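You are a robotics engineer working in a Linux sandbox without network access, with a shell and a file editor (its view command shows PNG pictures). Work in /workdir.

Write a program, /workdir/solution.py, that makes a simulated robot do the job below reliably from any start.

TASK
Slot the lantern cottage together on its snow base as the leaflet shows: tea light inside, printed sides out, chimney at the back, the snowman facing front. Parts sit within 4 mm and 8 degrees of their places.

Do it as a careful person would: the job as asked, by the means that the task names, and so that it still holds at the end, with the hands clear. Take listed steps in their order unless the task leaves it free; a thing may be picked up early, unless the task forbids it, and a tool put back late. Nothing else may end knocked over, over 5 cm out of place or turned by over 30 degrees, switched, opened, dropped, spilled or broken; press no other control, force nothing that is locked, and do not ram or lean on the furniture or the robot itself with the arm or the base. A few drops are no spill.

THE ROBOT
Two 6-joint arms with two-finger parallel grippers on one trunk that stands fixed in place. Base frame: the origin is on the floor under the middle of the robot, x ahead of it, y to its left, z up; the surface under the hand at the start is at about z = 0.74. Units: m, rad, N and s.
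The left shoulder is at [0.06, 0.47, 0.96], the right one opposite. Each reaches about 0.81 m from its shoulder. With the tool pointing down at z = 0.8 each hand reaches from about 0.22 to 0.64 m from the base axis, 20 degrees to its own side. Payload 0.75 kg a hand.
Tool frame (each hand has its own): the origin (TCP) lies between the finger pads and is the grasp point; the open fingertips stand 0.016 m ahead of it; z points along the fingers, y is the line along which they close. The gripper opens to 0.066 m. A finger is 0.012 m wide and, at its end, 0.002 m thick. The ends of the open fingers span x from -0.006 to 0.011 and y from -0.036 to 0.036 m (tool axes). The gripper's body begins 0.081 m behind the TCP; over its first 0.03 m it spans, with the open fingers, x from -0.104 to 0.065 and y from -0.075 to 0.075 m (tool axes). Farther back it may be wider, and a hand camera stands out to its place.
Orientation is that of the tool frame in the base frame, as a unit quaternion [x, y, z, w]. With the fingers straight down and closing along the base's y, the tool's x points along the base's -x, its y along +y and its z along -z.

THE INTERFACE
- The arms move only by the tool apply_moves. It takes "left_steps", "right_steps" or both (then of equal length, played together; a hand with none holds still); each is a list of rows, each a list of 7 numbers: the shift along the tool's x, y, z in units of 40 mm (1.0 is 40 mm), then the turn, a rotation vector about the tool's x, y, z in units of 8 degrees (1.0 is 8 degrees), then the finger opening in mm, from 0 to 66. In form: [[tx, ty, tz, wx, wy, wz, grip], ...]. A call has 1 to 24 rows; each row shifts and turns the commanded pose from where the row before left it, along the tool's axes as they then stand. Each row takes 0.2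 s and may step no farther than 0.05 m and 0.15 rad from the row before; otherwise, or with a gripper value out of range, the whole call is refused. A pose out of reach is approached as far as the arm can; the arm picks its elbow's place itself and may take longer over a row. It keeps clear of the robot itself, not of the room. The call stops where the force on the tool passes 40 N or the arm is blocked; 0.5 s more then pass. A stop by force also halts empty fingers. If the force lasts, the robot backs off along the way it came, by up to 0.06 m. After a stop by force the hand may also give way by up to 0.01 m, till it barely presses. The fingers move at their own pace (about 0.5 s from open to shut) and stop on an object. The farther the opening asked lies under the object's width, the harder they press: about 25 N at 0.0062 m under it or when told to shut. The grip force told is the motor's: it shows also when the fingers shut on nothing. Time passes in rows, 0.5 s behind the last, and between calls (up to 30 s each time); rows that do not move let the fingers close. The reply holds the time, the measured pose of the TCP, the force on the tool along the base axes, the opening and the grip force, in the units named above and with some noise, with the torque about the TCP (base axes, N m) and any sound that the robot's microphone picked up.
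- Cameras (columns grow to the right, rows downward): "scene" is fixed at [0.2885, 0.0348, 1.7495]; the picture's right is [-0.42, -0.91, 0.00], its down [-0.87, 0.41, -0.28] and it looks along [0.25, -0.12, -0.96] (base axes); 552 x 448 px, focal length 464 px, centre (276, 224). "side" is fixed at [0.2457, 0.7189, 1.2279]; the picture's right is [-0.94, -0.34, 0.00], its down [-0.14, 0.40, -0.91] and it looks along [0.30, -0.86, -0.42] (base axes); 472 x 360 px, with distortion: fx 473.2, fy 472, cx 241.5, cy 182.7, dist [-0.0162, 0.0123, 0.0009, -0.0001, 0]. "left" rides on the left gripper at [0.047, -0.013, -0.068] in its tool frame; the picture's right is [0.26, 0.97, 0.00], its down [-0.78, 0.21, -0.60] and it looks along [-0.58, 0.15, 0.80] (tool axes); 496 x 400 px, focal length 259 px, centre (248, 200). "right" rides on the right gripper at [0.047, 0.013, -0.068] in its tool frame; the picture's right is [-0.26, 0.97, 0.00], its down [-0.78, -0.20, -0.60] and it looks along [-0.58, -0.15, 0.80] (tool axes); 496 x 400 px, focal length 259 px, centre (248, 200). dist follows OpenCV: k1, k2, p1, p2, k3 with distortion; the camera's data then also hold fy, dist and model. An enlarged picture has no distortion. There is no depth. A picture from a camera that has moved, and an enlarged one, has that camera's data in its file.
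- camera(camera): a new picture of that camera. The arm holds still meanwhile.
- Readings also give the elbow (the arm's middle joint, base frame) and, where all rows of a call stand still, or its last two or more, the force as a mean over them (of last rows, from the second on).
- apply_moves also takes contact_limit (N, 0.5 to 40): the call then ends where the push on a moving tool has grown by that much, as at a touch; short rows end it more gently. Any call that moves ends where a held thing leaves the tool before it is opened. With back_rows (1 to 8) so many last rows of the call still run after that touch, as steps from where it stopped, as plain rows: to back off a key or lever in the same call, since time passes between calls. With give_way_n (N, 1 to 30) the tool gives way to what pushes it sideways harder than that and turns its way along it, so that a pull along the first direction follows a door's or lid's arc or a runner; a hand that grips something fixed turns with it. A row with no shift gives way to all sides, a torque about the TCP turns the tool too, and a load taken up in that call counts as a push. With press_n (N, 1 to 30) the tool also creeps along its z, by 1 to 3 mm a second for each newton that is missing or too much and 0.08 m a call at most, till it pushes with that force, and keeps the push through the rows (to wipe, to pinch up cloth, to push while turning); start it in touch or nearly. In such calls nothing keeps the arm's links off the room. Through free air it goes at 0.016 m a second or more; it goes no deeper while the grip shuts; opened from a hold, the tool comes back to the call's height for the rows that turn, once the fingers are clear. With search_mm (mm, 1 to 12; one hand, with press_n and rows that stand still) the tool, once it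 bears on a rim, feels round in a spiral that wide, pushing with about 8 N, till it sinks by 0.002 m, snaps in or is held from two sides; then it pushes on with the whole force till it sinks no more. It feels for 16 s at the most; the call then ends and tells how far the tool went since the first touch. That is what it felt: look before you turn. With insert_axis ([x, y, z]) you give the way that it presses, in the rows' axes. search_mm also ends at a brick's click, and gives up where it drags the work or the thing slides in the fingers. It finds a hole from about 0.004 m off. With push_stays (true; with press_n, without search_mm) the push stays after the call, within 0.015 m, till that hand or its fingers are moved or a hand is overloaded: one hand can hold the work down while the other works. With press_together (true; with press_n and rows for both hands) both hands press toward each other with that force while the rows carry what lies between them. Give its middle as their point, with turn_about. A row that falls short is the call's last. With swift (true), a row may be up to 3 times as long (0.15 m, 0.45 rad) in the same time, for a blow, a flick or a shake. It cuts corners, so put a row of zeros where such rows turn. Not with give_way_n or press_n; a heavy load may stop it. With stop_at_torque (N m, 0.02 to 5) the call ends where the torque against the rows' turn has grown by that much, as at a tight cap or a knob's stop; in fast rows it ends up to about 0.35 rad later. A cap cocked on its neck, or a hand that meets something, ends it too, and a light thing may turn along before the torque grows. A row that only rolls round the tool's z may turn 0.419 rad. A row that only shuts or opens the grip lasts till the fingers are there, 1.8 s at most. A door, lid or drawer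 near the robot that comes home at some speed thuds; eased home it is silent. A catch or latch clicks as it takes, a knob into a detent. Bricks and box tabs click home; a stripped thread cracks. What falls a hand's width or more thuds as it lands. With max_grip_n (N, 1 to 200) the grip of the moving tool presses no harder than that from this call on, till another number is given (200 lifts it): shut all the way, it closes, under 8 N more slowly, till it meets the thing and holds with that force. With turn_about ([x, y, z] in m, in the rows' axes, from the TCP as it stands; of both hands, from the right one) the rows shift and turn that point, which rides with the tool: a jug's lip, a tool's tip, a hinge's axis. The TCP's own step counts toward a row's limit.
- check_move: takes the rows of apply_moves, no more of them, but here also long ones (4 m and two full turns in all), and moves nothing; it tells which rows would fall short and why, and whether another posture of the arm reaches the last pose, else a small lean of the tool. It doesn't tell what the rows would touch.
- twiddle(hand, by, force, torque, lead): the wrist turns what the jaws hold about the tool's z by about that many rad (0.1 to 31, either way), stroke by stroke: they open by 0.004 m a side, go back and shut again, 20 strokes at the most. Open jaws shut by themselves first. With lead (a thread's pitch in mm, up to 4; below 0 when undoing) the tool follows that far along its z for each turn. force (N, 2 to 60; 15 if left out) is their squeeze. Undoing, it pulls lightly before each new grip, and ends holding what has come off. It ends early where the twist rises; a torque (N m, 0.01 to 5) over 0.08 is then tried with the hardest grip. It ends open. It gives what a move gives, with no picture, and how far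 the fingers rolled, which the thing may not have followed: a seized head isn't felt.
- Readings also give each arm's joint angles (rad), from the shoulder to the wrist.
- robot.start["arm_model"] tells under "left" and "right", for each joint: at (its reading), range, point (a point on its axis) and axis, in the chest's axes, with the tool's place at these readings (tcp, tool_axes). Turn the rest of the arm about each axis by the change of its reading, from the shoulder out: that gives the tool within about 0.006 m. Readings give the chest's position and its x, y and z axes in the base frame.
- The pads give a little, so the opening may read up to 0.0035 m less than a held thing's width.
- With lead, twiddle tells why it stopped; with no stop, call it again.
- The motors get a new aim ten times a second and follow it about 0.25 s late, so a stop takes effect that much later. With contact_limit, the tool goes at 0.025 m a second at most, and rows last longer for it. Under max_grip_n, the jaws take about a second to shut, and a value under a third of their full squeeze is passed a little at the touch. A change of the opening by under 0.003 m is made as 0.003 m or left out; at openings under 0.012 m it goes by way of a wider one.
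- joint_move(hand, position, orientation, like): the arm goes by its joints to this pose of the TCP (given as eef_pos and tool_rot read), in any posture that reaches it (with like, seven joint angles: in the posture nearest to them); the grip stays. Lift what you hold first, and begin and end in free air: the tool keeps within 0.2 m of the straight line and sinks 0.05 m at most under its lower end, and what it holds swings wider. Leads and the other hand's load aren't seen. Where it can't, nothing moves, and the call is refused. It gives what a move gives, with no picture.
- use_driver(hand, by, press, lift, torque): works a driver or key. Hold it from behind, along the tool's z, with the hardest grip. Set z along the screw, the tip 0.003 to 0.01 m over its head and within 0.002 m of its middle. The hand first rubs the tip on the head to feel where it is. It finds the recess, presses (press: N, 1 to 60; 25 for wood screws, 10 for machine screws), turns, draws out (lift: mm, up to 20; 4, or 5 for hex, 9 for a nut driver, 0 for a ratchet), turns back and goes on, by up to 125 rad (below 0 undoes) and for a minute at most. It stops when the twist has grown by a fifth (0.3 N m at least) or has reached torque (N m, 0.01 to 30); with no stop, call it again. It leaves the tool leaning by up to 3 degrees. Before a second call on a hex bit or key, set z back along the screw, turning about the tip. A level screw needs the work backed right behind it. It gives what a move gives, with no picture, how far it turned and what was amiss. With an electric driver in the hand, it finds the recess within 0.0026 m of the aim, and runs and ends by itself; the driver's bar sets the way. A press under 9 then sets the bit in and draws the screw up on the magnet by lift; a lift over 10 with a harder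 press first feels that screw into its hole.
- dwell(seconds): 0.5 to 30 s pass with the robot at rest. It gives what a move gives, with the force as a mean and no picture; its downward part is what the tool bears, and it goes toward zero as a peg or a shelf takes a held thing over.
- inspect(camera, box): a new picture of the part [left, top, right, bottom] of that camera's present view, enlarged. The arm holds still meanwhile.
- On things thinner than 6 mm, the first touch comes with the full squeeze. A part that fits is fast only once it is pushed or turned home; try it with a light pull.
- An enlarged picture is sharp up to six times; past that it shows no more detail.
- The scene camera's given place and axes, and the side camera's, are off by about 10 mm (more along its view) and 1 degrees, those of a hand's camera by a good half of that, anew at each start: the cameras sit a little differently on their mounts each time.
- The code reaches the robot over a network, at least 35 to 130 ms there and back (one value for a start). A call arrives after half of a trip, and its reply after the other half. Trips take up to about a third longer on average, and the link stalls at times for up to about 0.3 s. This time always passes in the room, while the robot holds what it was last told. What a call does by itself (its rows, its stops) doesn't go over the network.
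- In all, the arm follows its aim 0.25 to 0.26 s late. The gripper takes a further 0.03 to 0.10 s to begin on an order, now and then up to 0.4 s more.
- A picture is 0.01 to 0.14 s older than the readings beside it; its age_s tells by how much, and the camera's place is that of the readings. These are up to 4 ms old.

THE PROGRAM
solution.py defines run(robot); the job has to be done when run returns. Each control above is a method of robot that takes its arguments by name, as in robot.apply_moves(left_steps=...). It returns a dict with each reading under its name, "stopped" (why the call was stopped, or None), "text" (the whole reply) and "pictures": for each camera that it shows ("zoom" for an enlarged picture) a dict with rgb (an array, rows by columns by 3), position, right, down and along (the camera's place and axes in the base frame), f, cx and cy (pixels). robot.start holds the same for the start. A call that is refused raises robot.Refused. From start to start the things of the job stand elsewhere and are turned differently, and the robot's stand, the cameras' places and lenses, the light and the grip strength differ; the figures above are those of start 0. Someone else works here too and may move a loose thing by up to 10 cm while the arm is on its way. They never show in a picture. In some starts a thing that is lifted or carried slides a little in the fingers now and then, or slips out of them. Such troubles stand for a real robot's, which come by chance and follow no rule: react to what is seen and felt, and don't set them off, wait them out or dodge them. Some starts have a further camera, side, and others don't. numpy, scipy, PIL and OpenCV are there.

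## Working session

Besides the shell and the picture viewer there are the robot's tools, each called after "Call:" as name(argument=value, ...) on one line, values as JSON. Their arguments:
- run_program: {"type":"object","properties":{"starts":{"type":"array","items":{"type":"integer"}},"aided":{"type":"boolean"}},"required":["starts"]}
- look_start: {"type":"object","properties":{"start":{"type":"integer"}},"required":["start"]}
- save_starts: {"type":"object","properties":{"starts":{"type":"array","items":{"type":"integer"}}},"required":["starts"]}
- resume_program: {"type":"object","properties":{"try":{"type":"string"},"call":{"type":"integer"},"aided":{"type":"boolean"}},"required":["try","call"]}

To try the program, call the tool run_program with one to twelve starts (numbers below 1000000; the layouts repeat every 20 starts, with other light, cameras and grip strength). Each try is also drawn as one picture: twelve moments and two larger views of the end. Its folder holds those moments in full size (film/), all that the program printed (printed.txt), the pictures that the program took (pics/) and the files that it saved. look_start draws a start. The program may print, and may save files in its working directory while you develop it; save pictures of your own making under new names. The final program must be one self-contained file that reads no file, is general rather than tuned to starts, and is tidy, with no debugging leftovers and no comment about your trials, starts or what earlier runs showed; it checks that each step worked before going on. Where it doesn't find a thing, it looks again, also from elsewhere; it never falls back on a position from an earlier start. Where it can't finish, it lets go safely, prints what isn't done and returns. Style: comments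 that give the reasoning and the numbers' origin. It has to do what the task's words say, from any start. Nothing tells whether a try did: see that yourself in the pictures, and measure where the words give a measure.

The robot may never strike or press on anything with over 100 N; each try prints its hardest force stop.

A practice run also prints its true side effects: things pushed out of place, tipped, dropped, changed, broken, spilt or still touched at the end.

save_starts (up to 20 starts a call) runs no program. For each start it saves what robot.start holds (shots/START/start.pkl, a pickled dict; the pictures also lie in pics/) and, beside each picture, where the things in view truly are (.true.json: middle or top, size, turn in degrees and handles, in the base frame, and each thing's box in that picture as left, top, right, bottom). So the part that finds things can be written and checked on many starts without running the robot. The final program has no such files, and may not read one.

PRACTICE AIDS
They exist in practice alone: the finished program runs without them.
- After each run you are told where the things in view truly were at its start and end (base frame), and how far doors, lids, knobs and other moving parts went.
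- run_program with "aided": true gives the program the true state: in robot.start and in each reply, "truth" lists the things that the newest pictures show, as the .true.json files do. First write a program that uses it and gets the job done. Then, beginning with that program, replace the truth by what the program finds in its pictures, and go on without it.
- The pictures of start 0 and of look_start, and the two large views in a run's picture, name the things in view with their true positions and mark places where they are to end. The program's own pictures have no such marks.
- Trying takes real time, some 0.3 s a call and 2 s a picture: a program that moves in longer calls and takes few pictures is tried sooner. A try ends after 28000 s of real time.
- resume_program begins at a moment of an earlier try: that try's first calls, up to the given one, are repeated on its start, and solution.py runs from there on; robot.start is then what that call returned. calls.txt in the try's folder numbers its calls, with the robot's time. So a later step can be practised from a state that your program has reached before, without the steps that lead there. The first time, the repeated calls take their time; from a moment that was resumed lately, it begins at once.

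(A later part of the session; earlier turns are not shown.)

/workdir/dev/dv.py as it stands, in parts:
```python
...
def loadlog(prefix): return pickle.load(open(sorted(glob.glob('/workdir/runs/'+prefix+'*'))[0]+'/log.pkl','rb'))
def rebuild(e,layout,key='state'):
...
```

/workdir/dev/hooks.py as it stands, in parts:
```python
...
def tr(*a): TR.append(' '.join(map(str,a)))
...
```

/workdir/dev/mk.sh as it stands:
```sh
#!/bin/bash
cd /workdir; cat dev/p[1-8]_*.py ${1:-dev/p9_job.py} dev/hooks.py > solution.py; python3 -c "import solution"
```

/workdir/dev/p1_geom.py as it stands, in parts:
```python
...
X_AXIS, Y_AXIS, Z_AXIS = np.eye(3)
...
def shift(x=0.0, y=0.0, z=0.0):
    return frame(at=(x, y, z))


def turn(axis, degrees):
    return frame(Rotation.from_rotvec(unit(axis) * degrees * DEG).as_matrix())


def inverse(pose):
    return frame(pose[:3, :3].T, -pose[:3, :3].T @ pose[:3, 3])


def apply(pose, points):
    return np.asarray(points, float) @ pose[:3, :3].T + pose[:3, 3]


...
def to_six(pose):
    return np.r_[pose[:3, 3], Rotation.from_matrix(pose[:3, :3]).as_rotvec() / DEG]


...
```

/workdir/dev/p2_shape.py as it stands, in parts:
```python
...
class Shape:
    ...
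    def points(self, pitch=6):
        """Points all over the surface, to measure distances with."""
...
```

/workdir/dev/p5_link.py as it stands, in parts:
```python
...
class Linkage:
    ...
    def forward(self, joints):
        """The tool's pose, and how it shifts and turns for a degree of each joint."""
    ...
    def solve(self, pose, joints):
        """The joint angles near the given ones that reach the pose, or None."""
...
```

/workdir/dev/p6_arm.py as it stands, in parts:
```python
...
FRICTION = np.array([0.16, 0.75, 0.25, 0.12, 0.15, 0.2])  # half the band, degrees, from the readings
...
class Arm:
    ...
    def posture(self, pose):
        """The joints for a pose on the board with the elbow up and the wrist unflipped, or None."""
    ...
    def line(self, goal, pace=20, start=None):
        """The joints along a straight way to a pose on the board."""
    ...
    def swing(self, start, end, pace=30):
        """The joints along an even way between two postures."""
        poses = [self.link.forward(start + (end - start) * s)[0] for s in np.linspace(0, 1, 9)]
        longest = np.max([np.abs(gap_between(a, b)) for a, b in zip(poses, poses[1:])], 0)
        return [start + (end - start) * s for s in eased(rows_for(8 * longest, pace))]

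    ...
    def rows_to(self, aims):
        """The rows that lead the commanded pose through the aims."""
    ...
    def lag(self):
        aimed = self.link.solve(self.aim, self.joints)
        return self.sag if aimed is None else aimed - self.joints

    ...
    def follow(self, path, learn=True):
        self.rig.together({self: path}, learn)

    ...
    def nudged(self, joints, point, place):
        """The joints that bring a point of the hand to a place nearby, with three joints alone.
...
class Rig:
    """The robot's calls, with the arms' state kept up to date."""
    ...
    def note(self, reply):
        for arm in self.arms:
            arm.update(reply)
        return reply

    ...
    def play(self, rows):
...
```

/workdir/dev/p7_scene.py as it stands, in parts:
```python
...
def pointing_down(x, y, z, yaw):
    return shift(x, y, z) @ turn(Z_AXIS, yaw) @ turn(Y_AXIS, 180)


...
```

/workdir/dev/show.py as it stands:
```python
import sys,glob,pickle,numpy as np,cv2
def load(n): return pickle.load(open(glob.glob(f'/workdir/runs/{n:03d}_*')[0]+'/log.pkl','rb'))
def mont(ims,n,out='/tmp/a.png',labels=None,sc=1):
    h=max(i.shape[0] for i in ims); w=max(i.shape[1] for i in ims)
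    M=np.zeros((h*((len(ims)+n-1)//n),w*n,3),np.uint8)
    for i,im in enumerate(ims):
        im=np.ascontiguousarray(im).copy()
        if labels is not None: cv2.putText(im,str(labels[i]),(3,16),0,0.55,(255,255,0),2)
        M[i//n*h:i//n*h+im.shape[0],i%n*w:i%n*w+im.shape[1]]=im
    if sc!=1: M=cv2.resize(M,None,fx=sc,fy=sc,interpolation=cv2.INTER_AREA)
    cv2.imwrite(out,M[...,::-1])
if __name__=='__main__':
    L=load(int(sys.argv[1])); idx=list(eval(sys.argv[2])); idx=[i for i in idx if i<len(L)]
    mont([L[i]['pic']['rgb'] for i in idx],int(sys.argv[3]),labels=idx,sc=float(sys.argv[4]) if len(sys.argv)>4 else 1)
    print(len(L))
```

View /workdir/runs/023_start13/film.png

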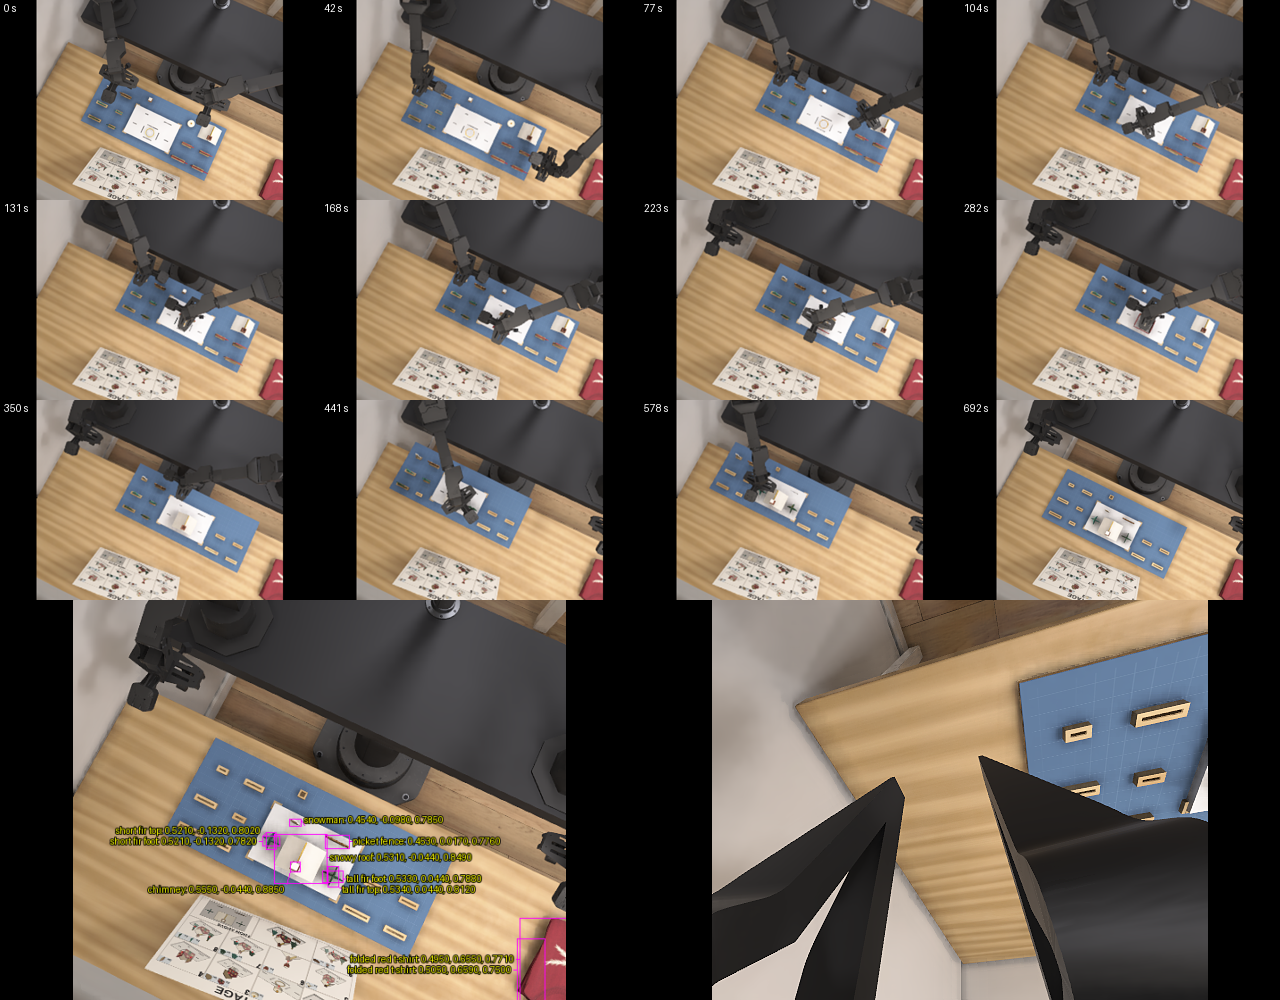

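```bash
cd /workdir; tail -n +28 runs/023_start13/trace.txt | cut -c1-190 | grep -v set_grip | head -150
```

```text
  #10 c40 l z1.0 ok 0.75/173 dh [-0.5 -0.5  0.1 -0.  -0.   0.1] | tea light 0.77/56 [-1.   0.7  1.8 -0.1  0.  -0. ]
seat c40 t80 tea light [25.  -0.  14.5]
  travel c41 l to [26.4 -1.7 53.2] err [-0.1  0.9 -1.6  0.6  0.1  0.4] t85
  #11 c42 l z1.0 ok 0.84/240 dh [-0.5  0.5 -2.7  0.2 -0.4  0.1] | tea light 0.35/19 [-0.2  0.1 -0.1  0.2  0.3  0. ]
  #12 c44 l z2.5 ok 0.66/185 dh [-0.   0.  -0.2 -0.1 -0.1 -0.1] | tea light 0.32/46 [-0.8  0.4  0.3  1.1  1.9  0. ]
  settle c47 True [ 0.7 -1.3  3.2] [-0.7  0.9  1.9] [-0.5 -0.3  0.4]
  sink c48 8.1 -> [26.6 -0.8 18.9] F [-0.4  0.2  6.5]
  sink c49 3.0 -> [26.7 -1.  18.6] F [-3.3  3.  10.5]
  #13 c51 l z2.5 ok 0.66/170 dh [ 0.3  0.1  0.3 -0.  -0.  -0.1] | tea light 0.58/84 [ 0.1 -0.1 -0.1 -0.6 -1.1 -0. ]
  settle c53 True [-0.2 -0.9  3. ] [-0.   0.6  1.4]
  sink c54 7.1 -> [25.  -0.4 15.9] F [-5.5  6.3  5.3]
  sink c55 2.9 -> [25.3 -0.6 15.8] F [-2.3  2.4  7.5]
let_go c55 t102 err [ 0.6 -0.  -1.2  1.3  1.1 -1.2]
  #14 c59 l z1.0 ok 0.87/249 dh [ 0.3  0.2  0.3  0.1 -0.   0. ] | tea light 0.61/22 [-0.8  0.4 -0.5 -0.3 -0.8  0. ]
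  sits c59 tea light True [ 1.7 -1.1  0.5  0.5  0.7 -0.1]
grasp c59 t106 door gable lean 0
  travel c60 l to [ 80. 180. 140.] err [ 2.7 -0.9  3.1 -0.4  0.   0.6] t110
  #15 c61 l z1.0 ok 0.76/241 dh [-0.4  0.9  1.  -0.5 -0.4  0.1] | door gable 0.84/31 [ 0.1 -0.1  0.   0.   0.  -0.1]
  #16 c65 l z1.0 ok 0.72/191 dh [ 0.1 -0.1  0.1  0.1 -0.  -0. ] | door gable 0.64/32 [ 0.6 -0.6  0.2 -0.3 -0.3 -0. ]
seat c65 t117 door gable [-5.7 -0.3 14.5]
  travel c66 l to [ -5.8  -1.7 118.8] err [ 2.4 -0.1  5.3 -0.2 -0.6  0.3] t122
  #17 c67 l z1.0 ok 0.84/239 dh [ 1.4  0.4 -0.9 -0.  -0.   0.1] | door gable 0.84/41 [-0.  -0.5 -0.3 -0.5  0.   0. ]
  #18 c69 l z2.5 ok 0.65/220 dh [-0.  -0.2 -0.2 -0.  -0.  -0. ] | door gable 0.68/75 [-0.2  0.5  0.9  0.6  0.1  0.1]
  settle c74 False [ 2.3 -1.2  2. ] [ 0.4 -2.2  0.2] [-0.6  0.1 -0. ] [-1.6  0.6  0.4] [ 1.7 -1.1  1.8]
  sink c75 9.0 -> [-6.3 -0.4  7.7] F [-3.7  3.8  1.8]
  sink c76 3.7 -> [-6.2 -0.6  6.3] F [-1.4  0.8  4.4]
let_go c77 t136 err [ 0.6  0.1 -0.8 -0.3 -0.2  0.2]
  #19 c81 l z1.0 ok 0.82/246 dh [ 0.2  0.2  0.1 -0.1 -0.1 -0. ] | door gable 0.90/28 [-0.3 -0.2 -0.   0.1 -1.   0. ]
  sits c81 door gable True [ 0.9 -0.   0.1 -0.1  1.  -0.1]
grasp c81 t140 back gable lean 0
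  travel c83 l to [ 80. 285. 140.] err [ 1.9 -3.3  2.4 -0.6 -0.5  0. ] t152
  #20 c84 l z1.0 ok 0.74/197 dh [ 2.8  3.2  2.1 -1.5  0.4 -0.1] | back gable 0.92/57 [ 0.1  0.1 -0.  -0.   0.1 -0.2]
  #21 c88 l z1.0 ok 0.72/192 dh [ 0.  -0.3  0.5 -0.  -0.   0.1] | back gable 0.88/61 [ 0.3  0.7  0.2  0.3 -0.3 -0. ]
seat c88 t158 back gable [57.1 -0.8 14.6]
  travel c90 l to [ 57.   -0.5 118.6] err [ 3.3 -0.8  4.5 -0.  -0.8  0.1] t168
  #22 c91 l z1.0 ok 0.79/245 dh [-0.4  4.  -1.8 -0.8 -0.5 -0.1] | back gable 0.94/67 [-0.2  0.1  0.3 -0.1  0.1  0. ]
  #23 c93 l z2.5 ok 0.61/202 dh [ 0.5  0.1 -0.5  0.  -0.   0. ] | back gable 0.84/138 [-0.2 -0.1 -0.1 -0.1  0.1  0.1]
  settle c98 False [1.7 0.1 1.5] [0.1 0.4 1.9] [0.8 0.1 0.6] [-1.1 -1.1 -1.4] [ 0.8  0.1 -1.5]
  sink c99 9.0 -> [58.5 -2.9 13.5] F [-0.5  0.7  4.8]
  sink c100 3.0 -> [59.2 -2.9 13.4] F [-7.8  6.2  5.3]
  sink c101 3.0 -> [59.2 -2.9 13.4] F [-8.2  8.4  9.6]
  #24 c103 l z2.5 ok 0.59/172 dh [ 0.5  0.2 -0.5  0.  -0.1 -0. ] | back gable 0.99/161 [ 0.2  0.2  0.5  0.2 -0.1  0.1]
  settle c104 True [-0.2 -0.1 -0.7]
  sink c105 9.0 -> [57.3 -0.9 10.7] F [-1.1 -0.2  2.6]
  sink c106 6.6 -> [57.5  0.1  6.4] F [-7.6  7.4  5.3]
let_go c107 t189 err [ 0.3 -0.5 -1.2  0.  -0.2  0.1]
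  #25 c111 l z1.0 ok 0.85/313 dh [-0.1  0.1  0.9  0.1 -0.   0.1] | back gable 0.95/53 [-0.4 -0.4 -0.3  0.3  0.2 -0. ]
  sits c111 back gable True [-0.1 -0.1  0.3  0.3  0.2  0. ]
grasp c111 t193 right wall lean 0
  travel c112 l to [ -0. 190. 112.] err [ 0.3 -1.6  6.2 -0.5 -0.6  0.2] t198
  #26 c113 l z1.0 ok 0.82/385 dh [-0.9  1.   0.6 -0.1 -0.  -0.1] | right wall 0.88/46 [ 0.2 -0.   0.   0.   5.6  0. ]
  settle c115 True [-1.2  0.1 -0.4]
  #27 c118 l z1.0 ok 0.85/210 dh [-0.3  0.  -0.1  0.1 -0.   0. ] | right wall 0.82/42 [ 0.5  0.4  0.4 -0.  -0.4  0.2]
seat c118 t206 right wall [ 25.7 -40.8  14.5]
  travel c119 r to [ -93.6 -540.3  229.5] err [-0.1  2.3  3.   0.9 -0.8  0.2] t212
  travel c121 l to [ 26.6 -41.  141.2] err [ 3.3 -0.   1.2  0.1 -0.4  0.5] t219
  #28 c122 l z1.0 ok 0.84/325 dh [ 2.   1.7 -1.5 -0.6 -0.2 -0.1] | right wall 0.69/34 [ 0.  -0.1 -0.  -0.1 -0.   0. ]
  #29 c124 l z2.5 ok 0.51/169 dh [ 0.  -0.2  0.3 -0.   0.9 -0.3] | right wall 0.55/58 [-0.  -0.3  0.3 -0.4 -0.   0. ]
  settle c125 True [-0.4  0.3 -0.4]
  sink c126 9.0 -> [ 25.  -39.9   8.1] F [-6.9  8.4  1.2]
  sink c127 4.1 -> [ 25.6 -40.4   5.8] F [-4.3  5.1  3. ]
let_go c127 t228 err [-2.3 -1.2 -0.3 -0.3 -0.3 -0.2]
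  #30 c131 l z1.0 ok 0.80/324 dh [-0.5 -0.3 -0.4 -0.  -0.3  0. ] | right wall 0.66/31 [-0.3 -0.3  0.2 -0.2 -0.3  0.4]
  sits c131 right wall True [-1.1  0.2 -0.1 -0.3  0.1 -0.3]
grasp c131 t232 left wall lean 0
  travel c133 l to [ -0. 285. 112.] err [ 2.7 -1.9  6.6 -0.8 -0.9  0.2] t239
  #31 c134 l z1.0 ok 0.69/209 dh [ 2.   1.4 -1.7 -0.4  0.2  0. ] | left wall 0.89/47 [-0.4 -0.4 -0.   0.1 -0.7 -0.1]
  settle c136 True [ 0.5 -0.3  0.5]
  #32 c139 l z1.0 ok 0.70/224 dh [ 0.4  0.2 -0.1 -0.1  0.1  0. ] | left wall 0.68/34 [-0.4  0.5 -0.3 -0.5 -0.2 -0.5]
seat c139 t246 left wall [24.8 39.9 14.6]
  travel c140 l to [ 23.7  39.3 142.3] err [ 3.2  1.7  0.5  0.4 -0.7  0.5] t252
  #33 c141 l z1.0 ok 0.81/386 dh [-2.5  0.8  1.9 -0.2 -0.8 -0.1] | left wall 0.94/47 [-0.   0.4 -6.4  0.6  0.   0. ]
  #34 c143 l z2.5 FAIL 0.27/72 dh [0. 0. 0. 0. 0. 0.]
*** regfail 34
  #35 c144 l z1.0 ok 0.66/255 dh [ 0.1 -0.   0.5  0.  -0.1  0. ] | left wall 0.96/43 [-0.   0.2 -0.3  0.2  0.   0. ]
  settle c149 False [ 1.4 -0.3  1.7] [-1.8 -1.1  1.7] [ 1.3 -0.2  0.1] [-0.8  1.4 -0. ] [ 1.4  0.4 -0.3]
  sink c150 9.0 -> [24.5 40.6 10.1] F [-2.9  2.8  2.2]
  sink c151 6.0 -> [26.2 40.6  3.9] F [-4.6  5.3  3. ]
let_go c151 t267 err [-0.8 -0.3  1.7 -0.4 -0.2 -0.9]
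  #36 c155 l z1.0 ok 0.67/316 dh [ 0.4 -0.1 -0.3  0.1 -0.1 -0. ] | left wall 0.80/32 [ 0.   0.1  0.  -0.2 -0.   0.7]
  sits c155 left wall True [ 0.3  0.1 -0.   0.  -0.2 -0.7]
grasp c155 t271 door gable lean 5
  travel c157 l to [-18.1  -0.9 140.9] err [ 2.1 -0.8  5.7 -0.1 -0.4 -0.1] t279
  #37 c158 l z1.0 ok 0.66/311 dh [-0.8  0.3  0.4 -0.5 -0.3 -0. ] | door gable 0.91/29 [-0.2 -0.   0.   0.   4.7  0.1]
let_go c160 t283 err [ 0.9  0.1  0.1 -0.1  0.6 -0. ]
  #38 c164 l z1.0 ok 0.65/243 dh [ 0.  -0.9 -0.2 -0.1 -0.   0.1] | door gable 0.72/23 [-0.2 -0.1  0.1  0.1 -0.6  0.2]
  sits c164 door gable True [ 0.   0.1 -0.1 -0.2  0.6 -0.2]
grasp c164 t288 back gable lean 4
  travel c165 l to [ 66.8   0.1 140.9] err [ 2.9 -2.4  2.9 -0.3 -0.4  0.2] t291
  #39 c166 l z1.0 ok 0.80/345 dh [ 1.3 -0.5 -1.   0.2 -0.1  0.1] | back gable 0.88/51 [ 0.3  0.1  0.  -0.  -0.3  0.4]
let_go c169 t297 err [ 1.2 -0.2  0.3 -0.1  0.  -0.1]
  #40 c173 l z1.0 ok 0.72/280 dh [ 0.   0.1 -0.1 -0.  -0.1 -0.1] | back gable 0.93/50 [ 0.1 -0.5  0.1 -0.1  0.1  0.5]
  sits c173 back gable True [ 0.4 -0.1 -0.1 -0.1  0.1 -0.4]
grasp c173 t301 roof lean 1
  travel c174 l to [-101.5  266.9  113.1] err [ 2.8 -1.3  5.2 -0.9 -1.1 -0.2] t308
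  #41 c175 l z1.0 ok 0.96/183 dh [-0.2  0.2  0.9  0.   0.3 -0. ] | roof 0.94/143 [ 1.2  0.3 -2.4 -1.1  0.2 -0.4]
  #42 c179 l z1.0 ok 0.95/109 dh [-0.2 -0.3  0.4 -0.   0.   0.1] | roof 0.96/114 [-0.7  0.1  0.6  0.1  0.   0.1]
seat c179 t313 roof [24.9 -0.3 68.6]
  travel c181 l to [ 25.3  -0.3 149.2] err [ 3.2  0.9 -0.4  0.7 -0.4  0.6] t321
  #43 c182 l z1.0 ok 0.88/239 dh [ 0.4  0.7 -1.5 -0.1 -0.1 -0. ] | roof 0.69/71 [-0.   0.  -0.3  0.   0.1 -0. ]
  #44 c184 l z1.0 ok 0.88/237 dh [ 0.2  0.4 -0.1 -0.  -0.   0. ] | roof 0.79/77 [ 0.1  0.  -0.2  0.  -0.2 -0. ]
  settle c189 False [-2.9 -1.4 -1.5] [-0.7 -0.2 -0.8] [ 1.5  0.6 -0.7] [2.3 1.1 3.2] [2.5 0.3 3.2]
  sink c190 5.3 -> [25.5 -1.6 71.1] F [ 1.8 -0.2  6.9]
  sink c191 3.0 -> [27.  -1.8 68.9] F [-1.4  1.4  7.3]
let_go c191 t332 err [-2.7  0.8 -0.3  1.9 -1.5 -1.5]
  #45 c195 l z1.0 ok 0.91/282 dh [-0.1  0.3  0.2 -0.  -0.1  0.1] | roof 0.86/62 [ 2.1 -0.2  1.4  0.1  0.8  1. ]
  sits c195 roof True [-2.3  0.6 -1.3 -0.1 -0.8 -0.9]
grasp c195 t337 chimney lean 0
  travel c197 l to [-124.7  -69.9   78. ] err [ 1.6 -0.1  5.8 -0.4 -0.3  0. ] t344
  #46 c198 l z1.0 ok 0.82/198 dh [-2.1  1.8 -0.2 -0.  -0.4  0.1] | chimney 0.97/28 [ 0.2  0.1  0.  -0.   0.  -0.1]
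  #47 c202 l z1.0 ok 0.84/156 dh [-0.1  0.4  0.   0.1  0.1 -0. ] | chimney 0.97/34 [ 0.  -0.2  0.7 -1.   0.   0. ]
seat c202 t350 chimney [ 51.7  -0.2 129.6]
  travel c204 l to [ 53.1  -0.2 173.3] err [ 1.3 -3.   1.7 -0.5 -0.1 -0.3] t356
  #48 c205 l z1.0 ok 0.93/325 dh [ 1.9  0.9  0.5 -0.4  0.1 -0.2] | chimney 0.74/25 [-0.  -0.2 -0.3 -0.4  0.   0. ]
  #49 c207 l z2.5 ok 0.71/159 dh [ 0.4  0.2  0.2  0.  -0.1 -0. ] | chimney 0.67/52 [ 0.   0.1  0.2  0.4  0.  -0. ]
  settle c208 True [-0.5 -0.2  0.2]
  sink c209 9.0 -> [ 50.2   1.2 120.2] F [-11.4   9.9  -1.4]
let_go c209 t361 err [-1.9 -1.  -1.1 -0.9 -2.  -0.9]
  #50 c213 l z1.0 ok 0.89/319 dh [ 0.2  0.2 -0.   0.   0.1  0. ] | chimney 0.82/18 [ 0.2  1.5 -0.5 -1.2  0.1  0.1]
  sits c213 chimney True [-1.2  0.  -0.5 -0.   0.5 -1.1]
slide c213 t365 [ 405.7 -173.6  748.     0.    -0.1   -1. ]
  travel c214 l to [ -0. 285.  95.] err [-1.3 -1.6  2.6 -0.4 -0.2 -0.2] t372
  #51 c215 l z1.0 ok 0.86/298 dh [-1.3  2.1  0.7 -0.  -0.4 -0.1]
  travel c216 r to [ -90. -280.   95.] err [-1.  -2.4 -3.3 -1.   0.3  0.2] t378
  #52 c217 r z1.0 ok 0.84/280 dh [ 0.6  1.3  0.4 -0.1  0.1  0.2]
  #53 c228 l z1.0 ok 0.91/310 dh [ 0.6  1.1 -1.5 -0.1  0.   0.1]
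  #54 c229 r z1.0 ok 0.83/305 dh [-0.2 -1.1 -1.1  0.2 -0.   0.3]
  slide c229 board [ 403.6 -172.2  749.8   -0.2   -0.2   -1. ]
grasp c229 t396 tall fir foot lean 0
  travel c230 r to [  80. -185.  109.] err [-0.4 -1.1 -2.9 -0.3  0.5 -0.1] t401
  #55 c231 r z1.0 ok 0.90/189 dh [-0.5  0.7  0.5 -0.   0.  -0. ] | tall fir foot 0.93/38 [ 0.1  0.   0.  -0.   0.2 -0. ]
  settle c233 True [ 0.3 -0.   0.7]
  #56 c236 r z1.0 ok 0.85/238 dh [ 0.2 -0.2  0.1 -0.2 -0.1  0. ] | tall fir foot 0.94/31 [ 0.4 -0.1  1.  -0.6 -0.3 -0.1]
seat c236 t408 tall fir foot [25.1 88.  14.6]
  travel c238 l to [-113.9  616.3  232.3] err [-0.4 -1.4  2.1 -0.3 -0.7  0.5] t416
  travel c240 r to [24.9 87.3 85.3] err [ 4.4  0.8  2.6 -0.2 -0.7  0.1] t424
  #57 c241 r z1.0 ok 0.94/155 dh [ 0.8  0.9  1.4 -0.4  0.1 -0.2] | tall fir foot 0.91/30 [-0.   0.2 -0.2  0.2  0.  -0. ]
  #58 c243 r z2.5 ok 0.99/84 dh [ 0.1  1.  -0.8  0.1  0.  -0. ] | tall fir foot 0.81/70 [-0.  -0.2 -0.5  0.5  0.   0. ]
  settle c244 True [-0.2 -0.1 -0.7]
  sink c245 9.0 -> [25.5 88.1  8.9] F [ 0.2 -0.2  2.2]
  sink c246 4.8 -> [25.8 88.6  6.6] F [-0.7 -0.8  8. ]
let_go c246 t430 err [-1.3 -0.4 -1.  -0.6  0.2  0.3]
  #59 c250 r z1.0 ok 0.94/151 dh [-0.1 -0.2  0.3 -0.   0.1 -0. ] | tall fir foot 0.89/32 [ 0.2 -0.1 -0.  -0.3  0.4 -0.2]
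  sits c250 tall fir foot True [-0.7 -0.4 -0.   0.3 -0.4  0.3]
grasp c250 t435 short fir foot lean 15
  travel c253 r to [  -0.  -200.8   97.9] err [-0.4  3.1  4.7  0.8 -0.9 -0.3] t449
  #60 c254 r z1.0 ok 0.88/257 dh [ 0.   4.3 -1.1 -0.4  0.   0.1] | short fir foot 0.72/21 [ 0.  -0.   0.  -0.  -0.4  0. ]
  #61 c258 r z1.0 ok 0.89/377 dh [-0.1 -0.   0.1  0.  -0.   0.1] | short fir foot 0.96/23 [-0.1  0.2  1.4  0.3  0.  -0. ]
seat c258 t456 short fir foot [ 15.3 -88.4  14.6]
  travel c259 r to [ 15.4 -91.1  76.3] err [ 2.3 -0.9 -0.2 -0.3 -0.1  0. ] t459
```

```bash
cd /workdir; tail -n +28 runs/023_start13/trace.txt | cut -c1-190 | grep -v set_grip | tail -n +151 | cut -c1-150; echo; tail -n +14 runs/023_start2/trace.txt | cut -c1-190 | head -32
cat > dev/tru.py <<'E'
import sys,pickle,glob,numpy as np
L=pickle.load(open(sorted(glob.glob('/workdir/runs/'+sys.argv[1]+'*'))[0]+'/log.pkl','rb'))
for key in sys.argv[2:]:
    last=None; print('\n'+key,end=': ')
    for i,e in enumerate(L):
        for t in e['truth'] or []:
            if key in t['name']:
                s=f"{np.rint(np.array(t['centre'])*1000).astype(int)} y{t['yaw']:.0f} t{t['tilt']}"
                if s!=last: print(f'#{i}',s,end='; ')
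                last=s
E
python3 dev/tru.py 023_start13 "door gable" roof; python3 dev/tru.py 023_start2 chimney
```

```text
  #62 c260 r z1.0 ok 0.86/254 dh [-0.5 -0.2  0.6  0.  -0.   0. ] | short fir foot 0.92/22 [ 0.   0.  -0.3  0.2 -0.  -0. ]
  #63 c262 r z2.5 ok 0.80/20 dh [-0.3  0.1  0.1 -0.   0.  -0. ] | short fir foot 0.95/57 [ 0.1  0.1  0.6  0.5 -0.1 -0. ]
  settle c264 True [ 1.4 -0.9  0.5] [-0.5  0.2  0.2]
  sink c265 9.0 -> [ 16.  -88.3   9.3] F [-0.4 -0.3  3.4]
  sink c266 5.2 -> [ 16.8 -88.2   7. ] F [-2.3 -3.1 12.3]
let_go c266 t466 err [-1.6  0.1 -1.4 -0.5 -0.   0.8]
  #64 c270 r z1.0 ok 0.87/202 dh [ 0.3 -0.1  0.2  0.   0.   0. ] | short fir foot 0.94/15 [ 0.3  0.2 -0.   0.   0.1 -0.1]
  sits c270 short fir foot True [-0.3  0.1  0.1 -0.  -0.1  0.1]
grasp c270 t470 tall fir top lean 0
  travel c272 r to [  80. -280.  131.] err [-0.8  0.4 -3.6  0.7  0.8 -0.1] t481
  #65 c273 r z1.0 ok 0.87/263 dh [-0.2  0.7 -1.   0.2  0.1  0.1] | tall fir top 0.89/41 [ 0.  -0.  -0.  -0.  -0.1  0. ]
  settle c275 True [0.1 0.4 1. ]
  #66 c278 r z1.0 ok 0.90/315 dh [ 0.1 -0.2 -0.1  0.   0.  -0. ] | tall fir top 0.95/37 [ 0.2 -0.4  0.3 -0.2 -0.1 -0.1]
seat c278 t489 tall fir top [25.3 87.9 14.6]
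  travel c280 r to [ 25.1  88.4 163.9] err [ 3.5 -1.   2.1 -0.5 -0.9 -0.2] t499
  #67 c281 r z1.0 ok 0.79/303 dh [ 0.4 -0.5  1.1  0.   0.6 -0.2] | tall fir top 0.94/31 [ 0.   0.5  0.2  0.4 -0.  -0. ]
  #68 c283 r z2.5 ok 0.69/244 dh [ 0.1  0.1 -0.5  0.1  0.1  0. ] | tall fir top 0.89/67 [ 0.  -0.   0.1  0.   0.   0. ]
  settle c288 False [ 3.6 -1.2  2. ] [-0.9 -0.7  0.7] [-0.8  0.2  0.7] [ 1.7  0.6 -1.8] [0.4 0.4 2. ]
  sink c289 9.0 -> [25.3 86.8 62.2] F [-9.  -8.7 -1.9]
  sink c290 9.0 -> [27.  88.9 55.4] F [-0.9 -1.3  2.3]
  sink c291 8.3 -> [27.2 89.2 47.3] F [-1.2 -1.6  1.7]
  #69 c292 r z2.5 ok 0.63/205 dh [ 0.3 -0.5  0.3 -0.  -0.2 -0. ] | tall fir top 0.89/54 [-0.  0. -0. -0.  0.  0.]
  settle c296 True [ 1.9 -1.2  0.6] [ 0.5 -0.1  1.6] [-0.7  0.6  1.3] [ 0.1  0.3 -1.1]
  sink c297 9.0 -> [27.7 88.7 43. ] F [-6.9 -7.7  5.2]
  sink c298 3.0 -> [28.3 89.3 42.8] F [-2.5 -3.  10.5]
  #70 c300 r z2.5 ok 0.53/166 dh [ 0.3  0.  -0.   0.  -0.   0. ] | tall fir top 0.88/56 [ 0.3 -0.2 -0.1 -0.3 -0.2  0. ]
  settle c303 True [ 2.9 -0.1  4.1] [ 0.3 -0.4  2. ] [0.5 0.1 1.3]
  sink c304 9.0 -> [28.2 88.7 42.8] F [-1.6 -2.5  6.2]
  sink c305 3.0 -> [29.6 89.5 42.8] F [-6.  -7.5  8.3]
  #71 c307 r z2.5 ok 0.64/198 dh [ 0.1  0.1  0.   0.  -0.  -0. ] | tall fir top 0.90/57 [ 0.2 -0.1 -0.2 -0.1 -0.1  0. ]
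  settle c309 True [ 2.2 -1.3 -0.3] [-0.3 -0.5  0.8]
  sink c310 9.0 -> [28.5 89.2 37.3] F [1.4 1.2 2.8]
  sink c311 9.0 -> [26.3 86.6 25.8] F [-2.8 -3.   1.6]
  sink c312 9.0 -> [26.7 88.8 19.7] F [1.3 0.3 4.6]
  sink c313 6.6 -> [26.6 88.3 15. ] F [-8.4 -7.3  6.4]
let_go c313 t540 err [-2.3 -1.3 -0.4  1.1 -0.9 -0.2]
  #72 c317 r z1.0 ok 0.81/265 dh [ 0.3 -0.3  0.3 -0.  -0.   0. ] | tall fir top 0.89/34 [-0.5  0.1 -0.1 -0.   0.3  0.1]
  sits c317 tall fir top True [-0.7 -0.4  0.  -0.  -0.5  0.2]
grasp c317 t544 short fir top lean 15
  travel c319 r to [  -0.  -295.8  108.9] err [ 1.1  4.1  2.6  1.  -1.  -0.2] t553
  #73 c320 r z1.0 ok 0.84/314 dh [ 0.7 -1.5 -0.5  0.1  0.1 -0.1] | short fir top 0.91/41 [-0.1 -0.1 -0.   0.  -0.  -0. ]
  settle c322 True [-0.8 -0.3  0.8]
  #74 c325 r z1.0 ok 0.86/372 dh [ 0.1 -0.2  0.1 -0.  -0.   0. ] | short fir top 0.92/34 [ 0.5  0.4  0.   0.2 -0.3 -0.1]
seat c325 t561 short fir top [ 15.6 -88.2  14.5]
  travel c327 r to [ 12.1 -88.1 131.7] err [ 4.1 -0.5  2.5 -0.  -0.9 -0.5] t568
  #75 c328 r z1.0 ok 0.85/275 dh [ 0.1 -0.3 -0.2 -0.1 -0.1  0.2] | short fir top 0.93/28 [ 0.   0.4 -2.   0.4 -0.  -0. ]
  #76 c330 r z2.5 ok 0.75/278 dh [ 0.7 -0.1  0.6  0.  -0.3 -0.2] | short fir top 0.92/58 [ 0.1  0.1  0.3 -0.3 -0.   0. ]
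  settle c331 True [-0.6  0.1  1.4]
  sink c332 9.0 -> [ 15.1 -89.1  50.3] F [-0.3 -0.4  2.2]
  sink c333 9.0 -> [ 13.7 -89.6  40.2] F [-3.  -2.2  1.4]
  #77 c334 r z2.5 ok 0.80/254 dh [-1.  -0.   0.8 -0.1  0.2 -0.1] | short fir top 0.88/52 [ 0.1  0.3 -0.7  0.6 -0.1  0. ]
  settle c335 True [-0.5  0.1  1.1]
  sink c336 9.0 -> [ 16.8 -88.4  29.3] F [-1.1 -1.1  1. ]
  sink c337 9.0 -> [ 15.8 -89.   20. ] F [-1.5  0.1  2.2]
  sink c338 7.0 -> [ 15.9 -88.4  14.4] F [-0.7 -0.9  3.9]
let_go c339 t581 err [-0.3  0.2 -1.  -0.1 -0.1  0.4]
  #78 c343 r z1.0 ok 0.83/308 dh [-0.9  0.1  0.2  0.1  0.3  0.3] | short fir top 0.82/36 [ 0.4  0.4  0.1 -0.3 -0.  -0.5]
  sits c343 short fir top True [-0.   0.3 -0.  -0.  -0.4  0.9]
grasp c343 t585 snowman lean 15
  travel c344 r to [ -90.  -295.8   97.9] err [ 3.9  2.1  2.7  0.5 -0.7 -0.2] t591
  #79 c345 r z1.0 ok 0.81/247 dh [-0.2  0.1 -0.8 -0.2 -0.1  0.1] | snowman 0.92/23 [-0.4  0.2  0.  -0.1  0.9  0. ]
  settle c348 True [2.4 0.1 1.7] [ 0.8 -0.8  0.3]
  #80 c351 r z1.0 ok 0.85/205 dh [ 0.1  0.   0.2 -0.1  0.  -0.2] | snowman 0.95/20 [ 0.1 -0.6  0.9  0.  -0.   0.1]
seat c351 t601 snowman [-51.  -55.8  14.5]
  travel c352 r to [-51.1 -59.   76.7] err [ 5.5 -1.8  1.5 -0.4 -0.4  0.1] t605
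  #81 c353 r z1.0 ok 0.77/209 dh [ 0.2  0.7  0.5 -0.1 -0.1 -0.1] | snowman 0.95/18 [ 0.  -0.3  0.9 -0.1 -0.  -0. ]
  #82 c355 r z2.5 ok 0.73/72 dh [ 0.2  0.3  0.4 -0.   0.  -0. ] | snowman 0.86/30 [ 0.  -0.  -0.1  0.  -0.  -0. ]
  settle c357 True [-0.6 -1.  -0.2] [-0.3 -0.2  0.8]
  sink c358 9.0 -> [-51.3 -56.    8.5] F [-0.5  0.4  3.8]
  sink c359 4.5 -> [-51.1 -55.6   6.6] F [-5.  -3.7 13.7]
let_go c359 t613 err [-0.4  0.1 -1.1 -0.  -0.5  1.5]
  #83 c363 r z1.0 ok 0.70/187 dh [ 0.   0.1 -0.3 -0.  -0.   0. ] | snowman 0.89/17 [ 0.   0.5  0.3 -0.6  0.  -0.6]
  sits c363 snowman True [-0.6 -0.5 -0.3  0.6  0.   0.5]
grasp c363 t617 fence lean 15
  travel c364 r to [ -90.  -174.2   86.9] err [ 3.9  2.   2.2  0.5 -1.  -0.4] t621
  #84 c365 r z1.0 ok 0.80/207 dh [ 0.4 -0.6 -0.5  0.3  0.   0.2] | fence 0.74/25 [-0.1 -0.1  0.   0.   0.3  0. ]
  #85 c369 r z1.0 ok 0.81/155 dh [-0.1 -0.3 -0.3 -0.1  0.  -0. ] | fence 0.72/28 [ 0.4 -0.1 -1.2 -0.4 -0.   0.4]
seat c369 t627 fence [-55.1  59.4  14.5]
  travel c371 r to [-55.5  63.8  66.6] err [ 2.8 -1.8 -0.5 -0.1  0.1  0.2] t634
  #86 c372 r z1.0 ok 0.72/148 dh [-0.1  1.   0.6 -0.   0.1 -0.1] | fence 0.91/43 [ 0.   0.1  0.7  0.4 -0.  -0. ]
  #87 c374 r z2.5 ok 0.89/34 dh [ 0.   0.2  0.  -0.   0.  -0. ] | fence 0.85/89 [-0.1  0.   0.4  0.   0.1 -0. ]
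  settle c377 True [1.1 1.1 1.6] [-0.7 -1.1  0.8] [ 0.1 -0.2 -0.1]
  sink c378 9.0 -> [-54.2  60.    9.5] F [-2.1 -4.7  3. ]
  sink c379 5.5 -> [-54.   60.1   6.1] F [-4.8 -5.1  5.2]
let_go c379 t643 err [-0.6 -0.4 -0.6 -0.  -0.1  0.4]
  #88 c383 r z1.0 ok 0.72/138 dh [-0.  -0.  -0.2 -0.   0.  -0.1] | fence 0.93/25 [ 0.8  0.4  0.2 -0.3  0.7 -0.2]
  sits c383 fence True [-0.3 -0.2 -0.1  0.3 -0.7  0.1]
slide c383 t646 [505.7 -43.6 748.    0.   -0.1  -1. ]
  travel c385 r to [  -0. -280.   95.] err [ 1.9  3.4  2.8  0.8 -0.7  0. ] t656
  #89 c386 r z1.0 ok 0.85/350 dh [ 0.  -0.9 -0.5  0.3  0.1  0.2]
  travel c388 l to [ -0. 285.  95.] err [ 1.3  1.5 -2.2  0.7 -0.   0.2] t664
  #90 c389 l z1.0 ok 0.89/328 dh [ 0.1  0.4 -0.1  0.   0.  -0. ]
  #91 c399 l z1.0 ok 0.89/364 dh [-0.1  0.9  0.3  0.1 -0.1 -0.1]
  #92 c400 r z1.0 ok 0.91/363 dh [-0.3 -0.3  0.1  0.   0.  -0.1]
  slide c400 board [502.6 -46.5 749.5  -0.1  -0.1  -0.9]
  travel c401 l to [-210.2  489.3  231.8] err [-0.6  0.5  2.4 -0.2 -1.4 -0. ] t686
  travel c402 r to [-195.4 -403.6  230.4] err [ 0.3 -0.7  4.6  0.2 -1.3 -0.2] t692

  calibrate c15 True [ 46.1  12.2 -68.1]
  #3 c16 r z1.0 ok 0.83/300 dh [ 1.6  5.1 -2.4 -0.9 -0.5  0.1]
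  #4 c17 search chimney False [-135.  -80.    5.] [0.0, 0.0, 1.0] 0
find c17 t22 chimney
  travel c18 l to [-183.6  534.8  227.9] err [-0.9 -1.6 -1.4 -1.  -0.6  0.2] t30
  travel c19 r to [-177.  -80.  250.] err [ 0.1  0.  -1.8  0.2 -0.3 -0.1] t31
  #5 c20 r z1.0 ok 0.84/398 dh [ 0.   0.1 -0.   0.  -0.  -0. ]
  #6 c21 search chimney True [-180.7  -60.     4.8] [-0.0, -0.0, -1.0] -177
grasp c21 t31 chimney lean 35
  travel c24 r to [-212.9  -61.4   46.2] err [ 20.   -1.3  22.1   9.2  -0.7 -19.5] t45
  #7 c25 r z1.0 ok 0.75/165 dh [ 5.7  0.6  1.2 -0.8 -0.6 -0.5] | chimney 0.00/0 [-0.1 -0.   0.  -0.1  0.  -0. ]
*** grasp TROUBLE the chimney isn't where it was
find c25 t45 chimney
  travel c27 r to [-222.7  -60.   250. ] err [ 15.9 -30.7  -7.7   4.6  -6.1  -4.4] t56
  #8 c28 r z1.0 ok 0.82/428 dh [ 1.   1.   0.1 -0.1  0.1  0.3]
  #9 c29 search chimney True [-184.6   -8.5    4.5] [0.0, -0.0, -1.0] -180
grasp c29 t56 chimney lean 35
  travel c30 r to [-217.    -8.7   45.8] err [31.5 28.8 13.6 -4.8 -4.2 -4.3] t63
  #10 c31 r z1.0 ok 0.92/310 dh [ 0.4  0.7  1.3  0.2  0.6 -0.3] | chimney 0.87/52 [-0.8  0.2  0.1  0.1 -0.1  0.6]
  settle c35 False [  5.1 -19.8 -23.5] [  5.2 -19.7 -23.4] [  5.1 -19.7 -23.4]
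*** STOPPED stopped in row 1 (right hand): the force on the tool passed its limit at 52 N (the readings are from after the stop); the commanded pose is now the measured one
*** set_grip TROUBLE the move was stopped: stopped in row 1 (right hand): the force on the tool passed its limit at 52 N (the readings are from after the stop); the commanded pose is now the
Traceback (most recent call last):
  File "solution.py", line 1879, in run
    try: _run(Counted(robot))
         ~~~~^^^^^^^^^^^^^^^^
  File "solution.py", line 1775, in run
    job.work()
    ~~~~~~~~^^
  File "solution.py", line 1754, in work
    self.gather(self.parts[name])
    ~~~~~~~~~~~^^^^^^^^^^^^^^^^^^

door gable: #0 [600 140 807] y-90 t0; #7 [493 271 807] y-91 t0; #16 [488 273 832] y-92 t1; #17 [406  94 837] y-91 t0; #18 [405  92 826] y-91 t1; #19 [398  93 809] y-91 t5; #36 [402  93 809] y-91 t0; #45 [401  93 809] y-91 t1; #50 [400  93 809] y-91 t2; #53 [ 397 -170  809] y-91 t2; #61 [ 397 -170  809] y-91 t3; #91 [497 -44 809] y-91 t4; 
roof: #0 [420 230 780] y-90 t0; #7 [314 365 780] y-91 t0; #42 [311 365 809] y-91 t0; #43 [437  95 866] y-91 t1; #44 [438  95 862] y-91 t1; #45 [436  93 849] y-90 t0; #50 [434  93 849] y-90 t0; #53 [ 432 -170  849] y-90 t0; #72 [ 431 -170  849] y-90 t0; #91 [531 -44 849] y-90 t0; 
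chimney: #0 [ 290 -150  754] y92 t180; #7 [286 -98 754] y90 t180; 
```

View /workdir/runs/023_start2/film.png

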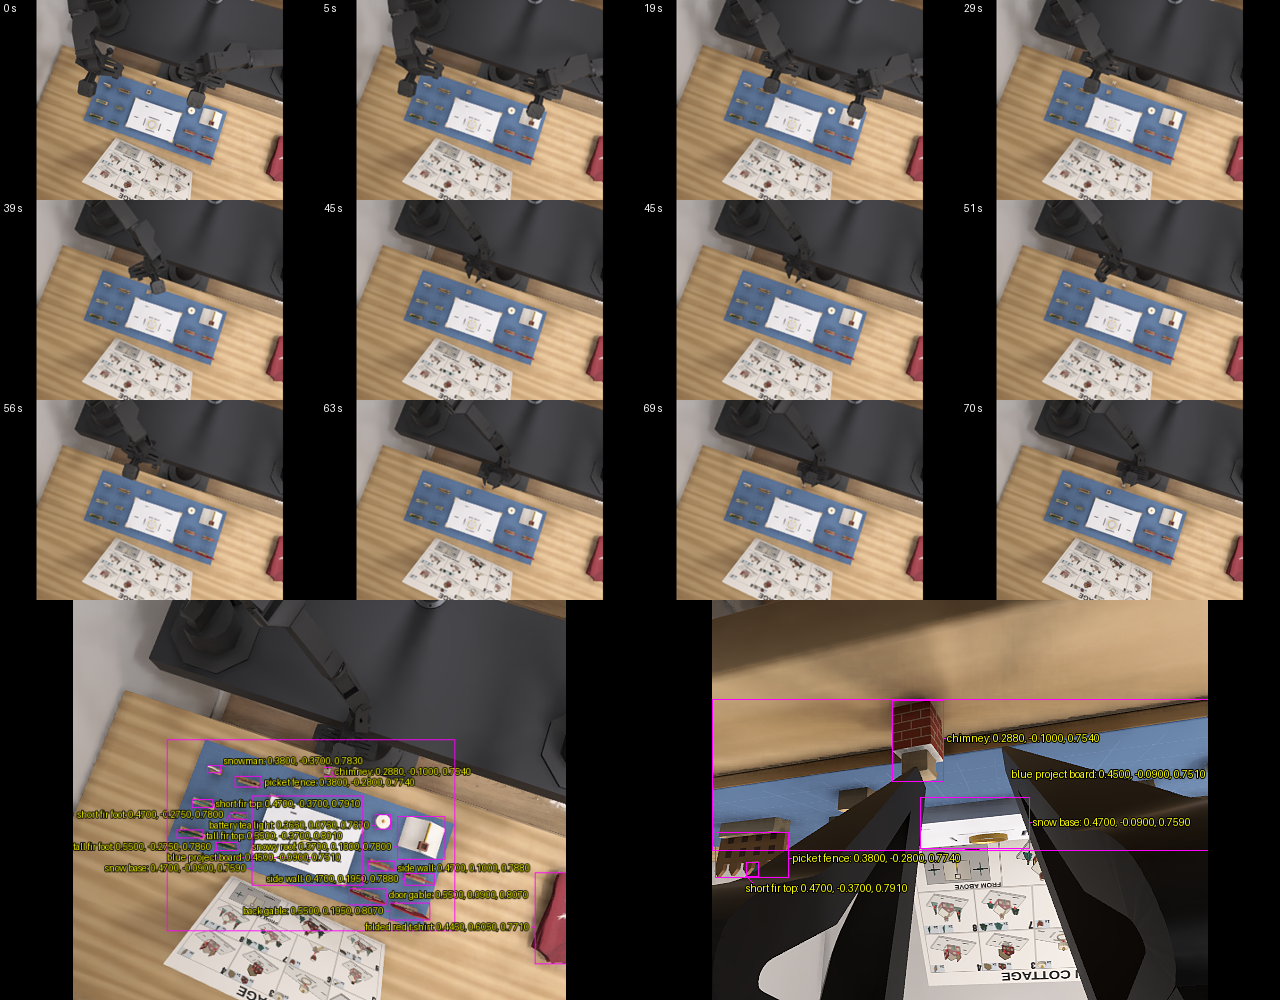

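```bash
cd /workdir; python3 - <<'E'
exec(open('/workdir/dev/dv.py').read())
L=loadlog('023_start2')
for i in (6,7,8,10):
    a=L[i]['state']['arms']['right']; sc,arm,pic=rebuild(L[i],2)
    print(i,a['joints'],'aim joints',arm.link.solve(a['aim'],a['joints']),'tcp',a['reading'][:3,3],'z',a['reading'][:3,2],'aim',a['aim'][:3,3],a['aim'][:3,2],a['aim'][:3,0])
print(arm.link.limits.T)
E
```

```text
6 [51.43  5.68 94.86 -0.1  80.29 52.43] aim joints [51.65  6.04 94.19  0.43 80.8  52.68] tcp [ 298.  -172.3  998.1] z [-0.01 -0.01 -1.  ] aim [ 296.39 -169.17  999.11] [-0.02 -0.01 -1.  ] [-1.    0.02  0.02]
7 [ 71.81  20.66 121.84 -55.12  44.11 -44.42] aim joints [ 74.54  22.56 125.58 -61.23  39.16 -55.83] tcp [ 283.4 -155.4  819.5] z [ 0.58 -0.06 -0.81] aim [ 262.24 -153.72  795.8 ] [ 0.57 -0.   -0.82] [0.82 0.03 0.57]
8 [ 55.62  -3.27 107.24  -2.57  70.07  61.98] aim joints [61.19  4.56 99.78 -5.53 75.8  48.92] tcp [ 267.2 -182.3  992. ] z [ 0.09  0.06 -0.99] aim [ 256.61 -151.55  981.26] [ 0.08 -0.05 -1.  ] [-0.97 -0.24 -0.07]
10 [ 75.95  34.7   98.98 -49.66  56.31 111.78] aim joints [ 82.73  36.17 106.01 -55.92  49.93 105.71] tcp [290.5 -71.3 811.4] z [ 0.62 -0.13 -0.77] aim [238.99 -68.99 776.12] [ 0.64 -0.02 -0.77] [-0.73 -0.33 -0.59]
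[[-175. -104.    2. -175. -105. -175.]
 [ 175.   70.  178.  175.  126.  175.]]
```

```bash
cd /workdir; cat > dev/x1.py <<'E'
class Job:
    def __init__(s,*a): s.parts={}; s.home=None; s.rig=Rig(*a)
    def sits(s): pass
def run(robot):
    job=Job(robot,shift(405,95,750)); rig=job.rig; arm=rig.left; R=rig.right
    def probe(a,P):
        six=to_six(inverse(a.aim)@P)/[40,40,40,8,8,8]
        return robot.check_move(**{a.side+'_steps':[[*six.tolist(),66]]})
    r=probe(R,pointing_down(170,-150,800,0)); tr(r['text']); tr({k:v for k,v in r.items() if k not in('text','pictures')})
    r=probe(R,pointing_down(350,-150,800,0)); tr(r['text']); tr({k:v for k,v in r.items() if k not in('text','pictures')})
    good=r['text']
    for nm,yaw,lean in (('down',0,0),('down',90,0),('down',150,0),('lean',0,-20),('lean',0,-35),('lean',90,-35)):
        for z in (770,900):
            lo,hi=120,380
            for _ in range(6):
                m=(lo+hi)/2; P=shift(m,-150,z)@turn(Y_AXIS,lean)@pointing_down(0,0,0,yaw)
                t=probe(R,P)['text']
                if t[:25]==good[:25]: hi=m
                else: lo=m; why=t
            P=shift(hi,-150,z)@turn(Y_AXIS,lean)@pointing_down(0,0,0,yaw); W=apply(P,R.wrist.shape.points()); k=W[:,0].argmin()
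            tr(nm,yaw,lean,z,'min x',hi,'wrist pt',W[k],'centre',apply(P,[0,0,-200]),why[:110])
    goal=pointing_down(-6,0,110,90)
    arm.follow(arm.swing(arm.joints,arm.posture(shift(z=60)@goal))); arm.follow(arm.line(goal,8))
    pt=np.array([0,0,90.]); rng=np.random.default_rng(0)
    tr('joints',arm.joints,'sag',arm.sag)
    def cmd(qs): rig.play({arm:arm.rows_to([arm.link.forward(q)[0] for q in qs])})
    q0=arm.joints+arm.lag()
    for dither in (0,.4):
        out=[]; q=q0.copy(); sg=1
        q[4]+=.8; cmd([q]*2)
        for k in range(9):
            q[4]+=.1; sg=-sg; cmd([q+[0,0,0,0,0,sg*dither]]); out.append(arm.joints[4]-q[4])
        tr('ramp',dither,np.round(out,2).tolist()); cmd([q0]*2)
    place=apply(arm.hand.pose,pt); base=arm.joints.copy(); sag=arm.sag.copy()
    up=arm.nudged(base,pt,place+5*Z_AXIS)-base; tr('up',np.round(up,2).tolist())
    slant=up.copy(); slant[3:5]=np.copysign(np.maximum(np.abs(up[3:5]),.45),up[3:5])
    trims=rng.uniform(-1.5,1.5,(7,3))
    for nm,ru,shares,dither in (('now',slant,(1,1,.99,.5,0),0),('dith',slant,(1,1,.99,.5,0),.4),('dithslow',slant,(1,.99,.66,.33,.1,0),.4),('dithfast',slant,(1,.99,0),.4),('long',1.6*slant,(1,1,.99,.6,.2,0),.4)):
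        E=[];Q=[]
        for tm in trims:
            end=arm.nudged(base,pt,place+tm); lead=FRICTION*np.sign(ru)*(np.abs(ru)>.01)
            qs=[end+s*ru+sag+(lead if s==1 else -lead)+[0,0,0,0,0,dither*(-1)**(len(shares)-i)] for i,s in enumerate(shares)]
            cmd(qs); E.append(apply(arm.hand.pose,pt)-place-tm); Q.append(arm.joints-end)
        a=apply(arm.hand.pose,pt); rig.note(robot.dwell(seconds=.5))
        E=np.array(E); tr(nm,'mean',E.mean(0),'sd',np.round(E[1:].std(0),2).tolist(),'joint mean',np.round(np.mean(Q,0),2).tolist(),'sd',np.round(np.std(Q[1:],0),2).tolist(),'drift',apply(arm.hand.pose,pt)-a)
E
bash dev/mk.sh dev/x1.py
```

```text
(no output)
```

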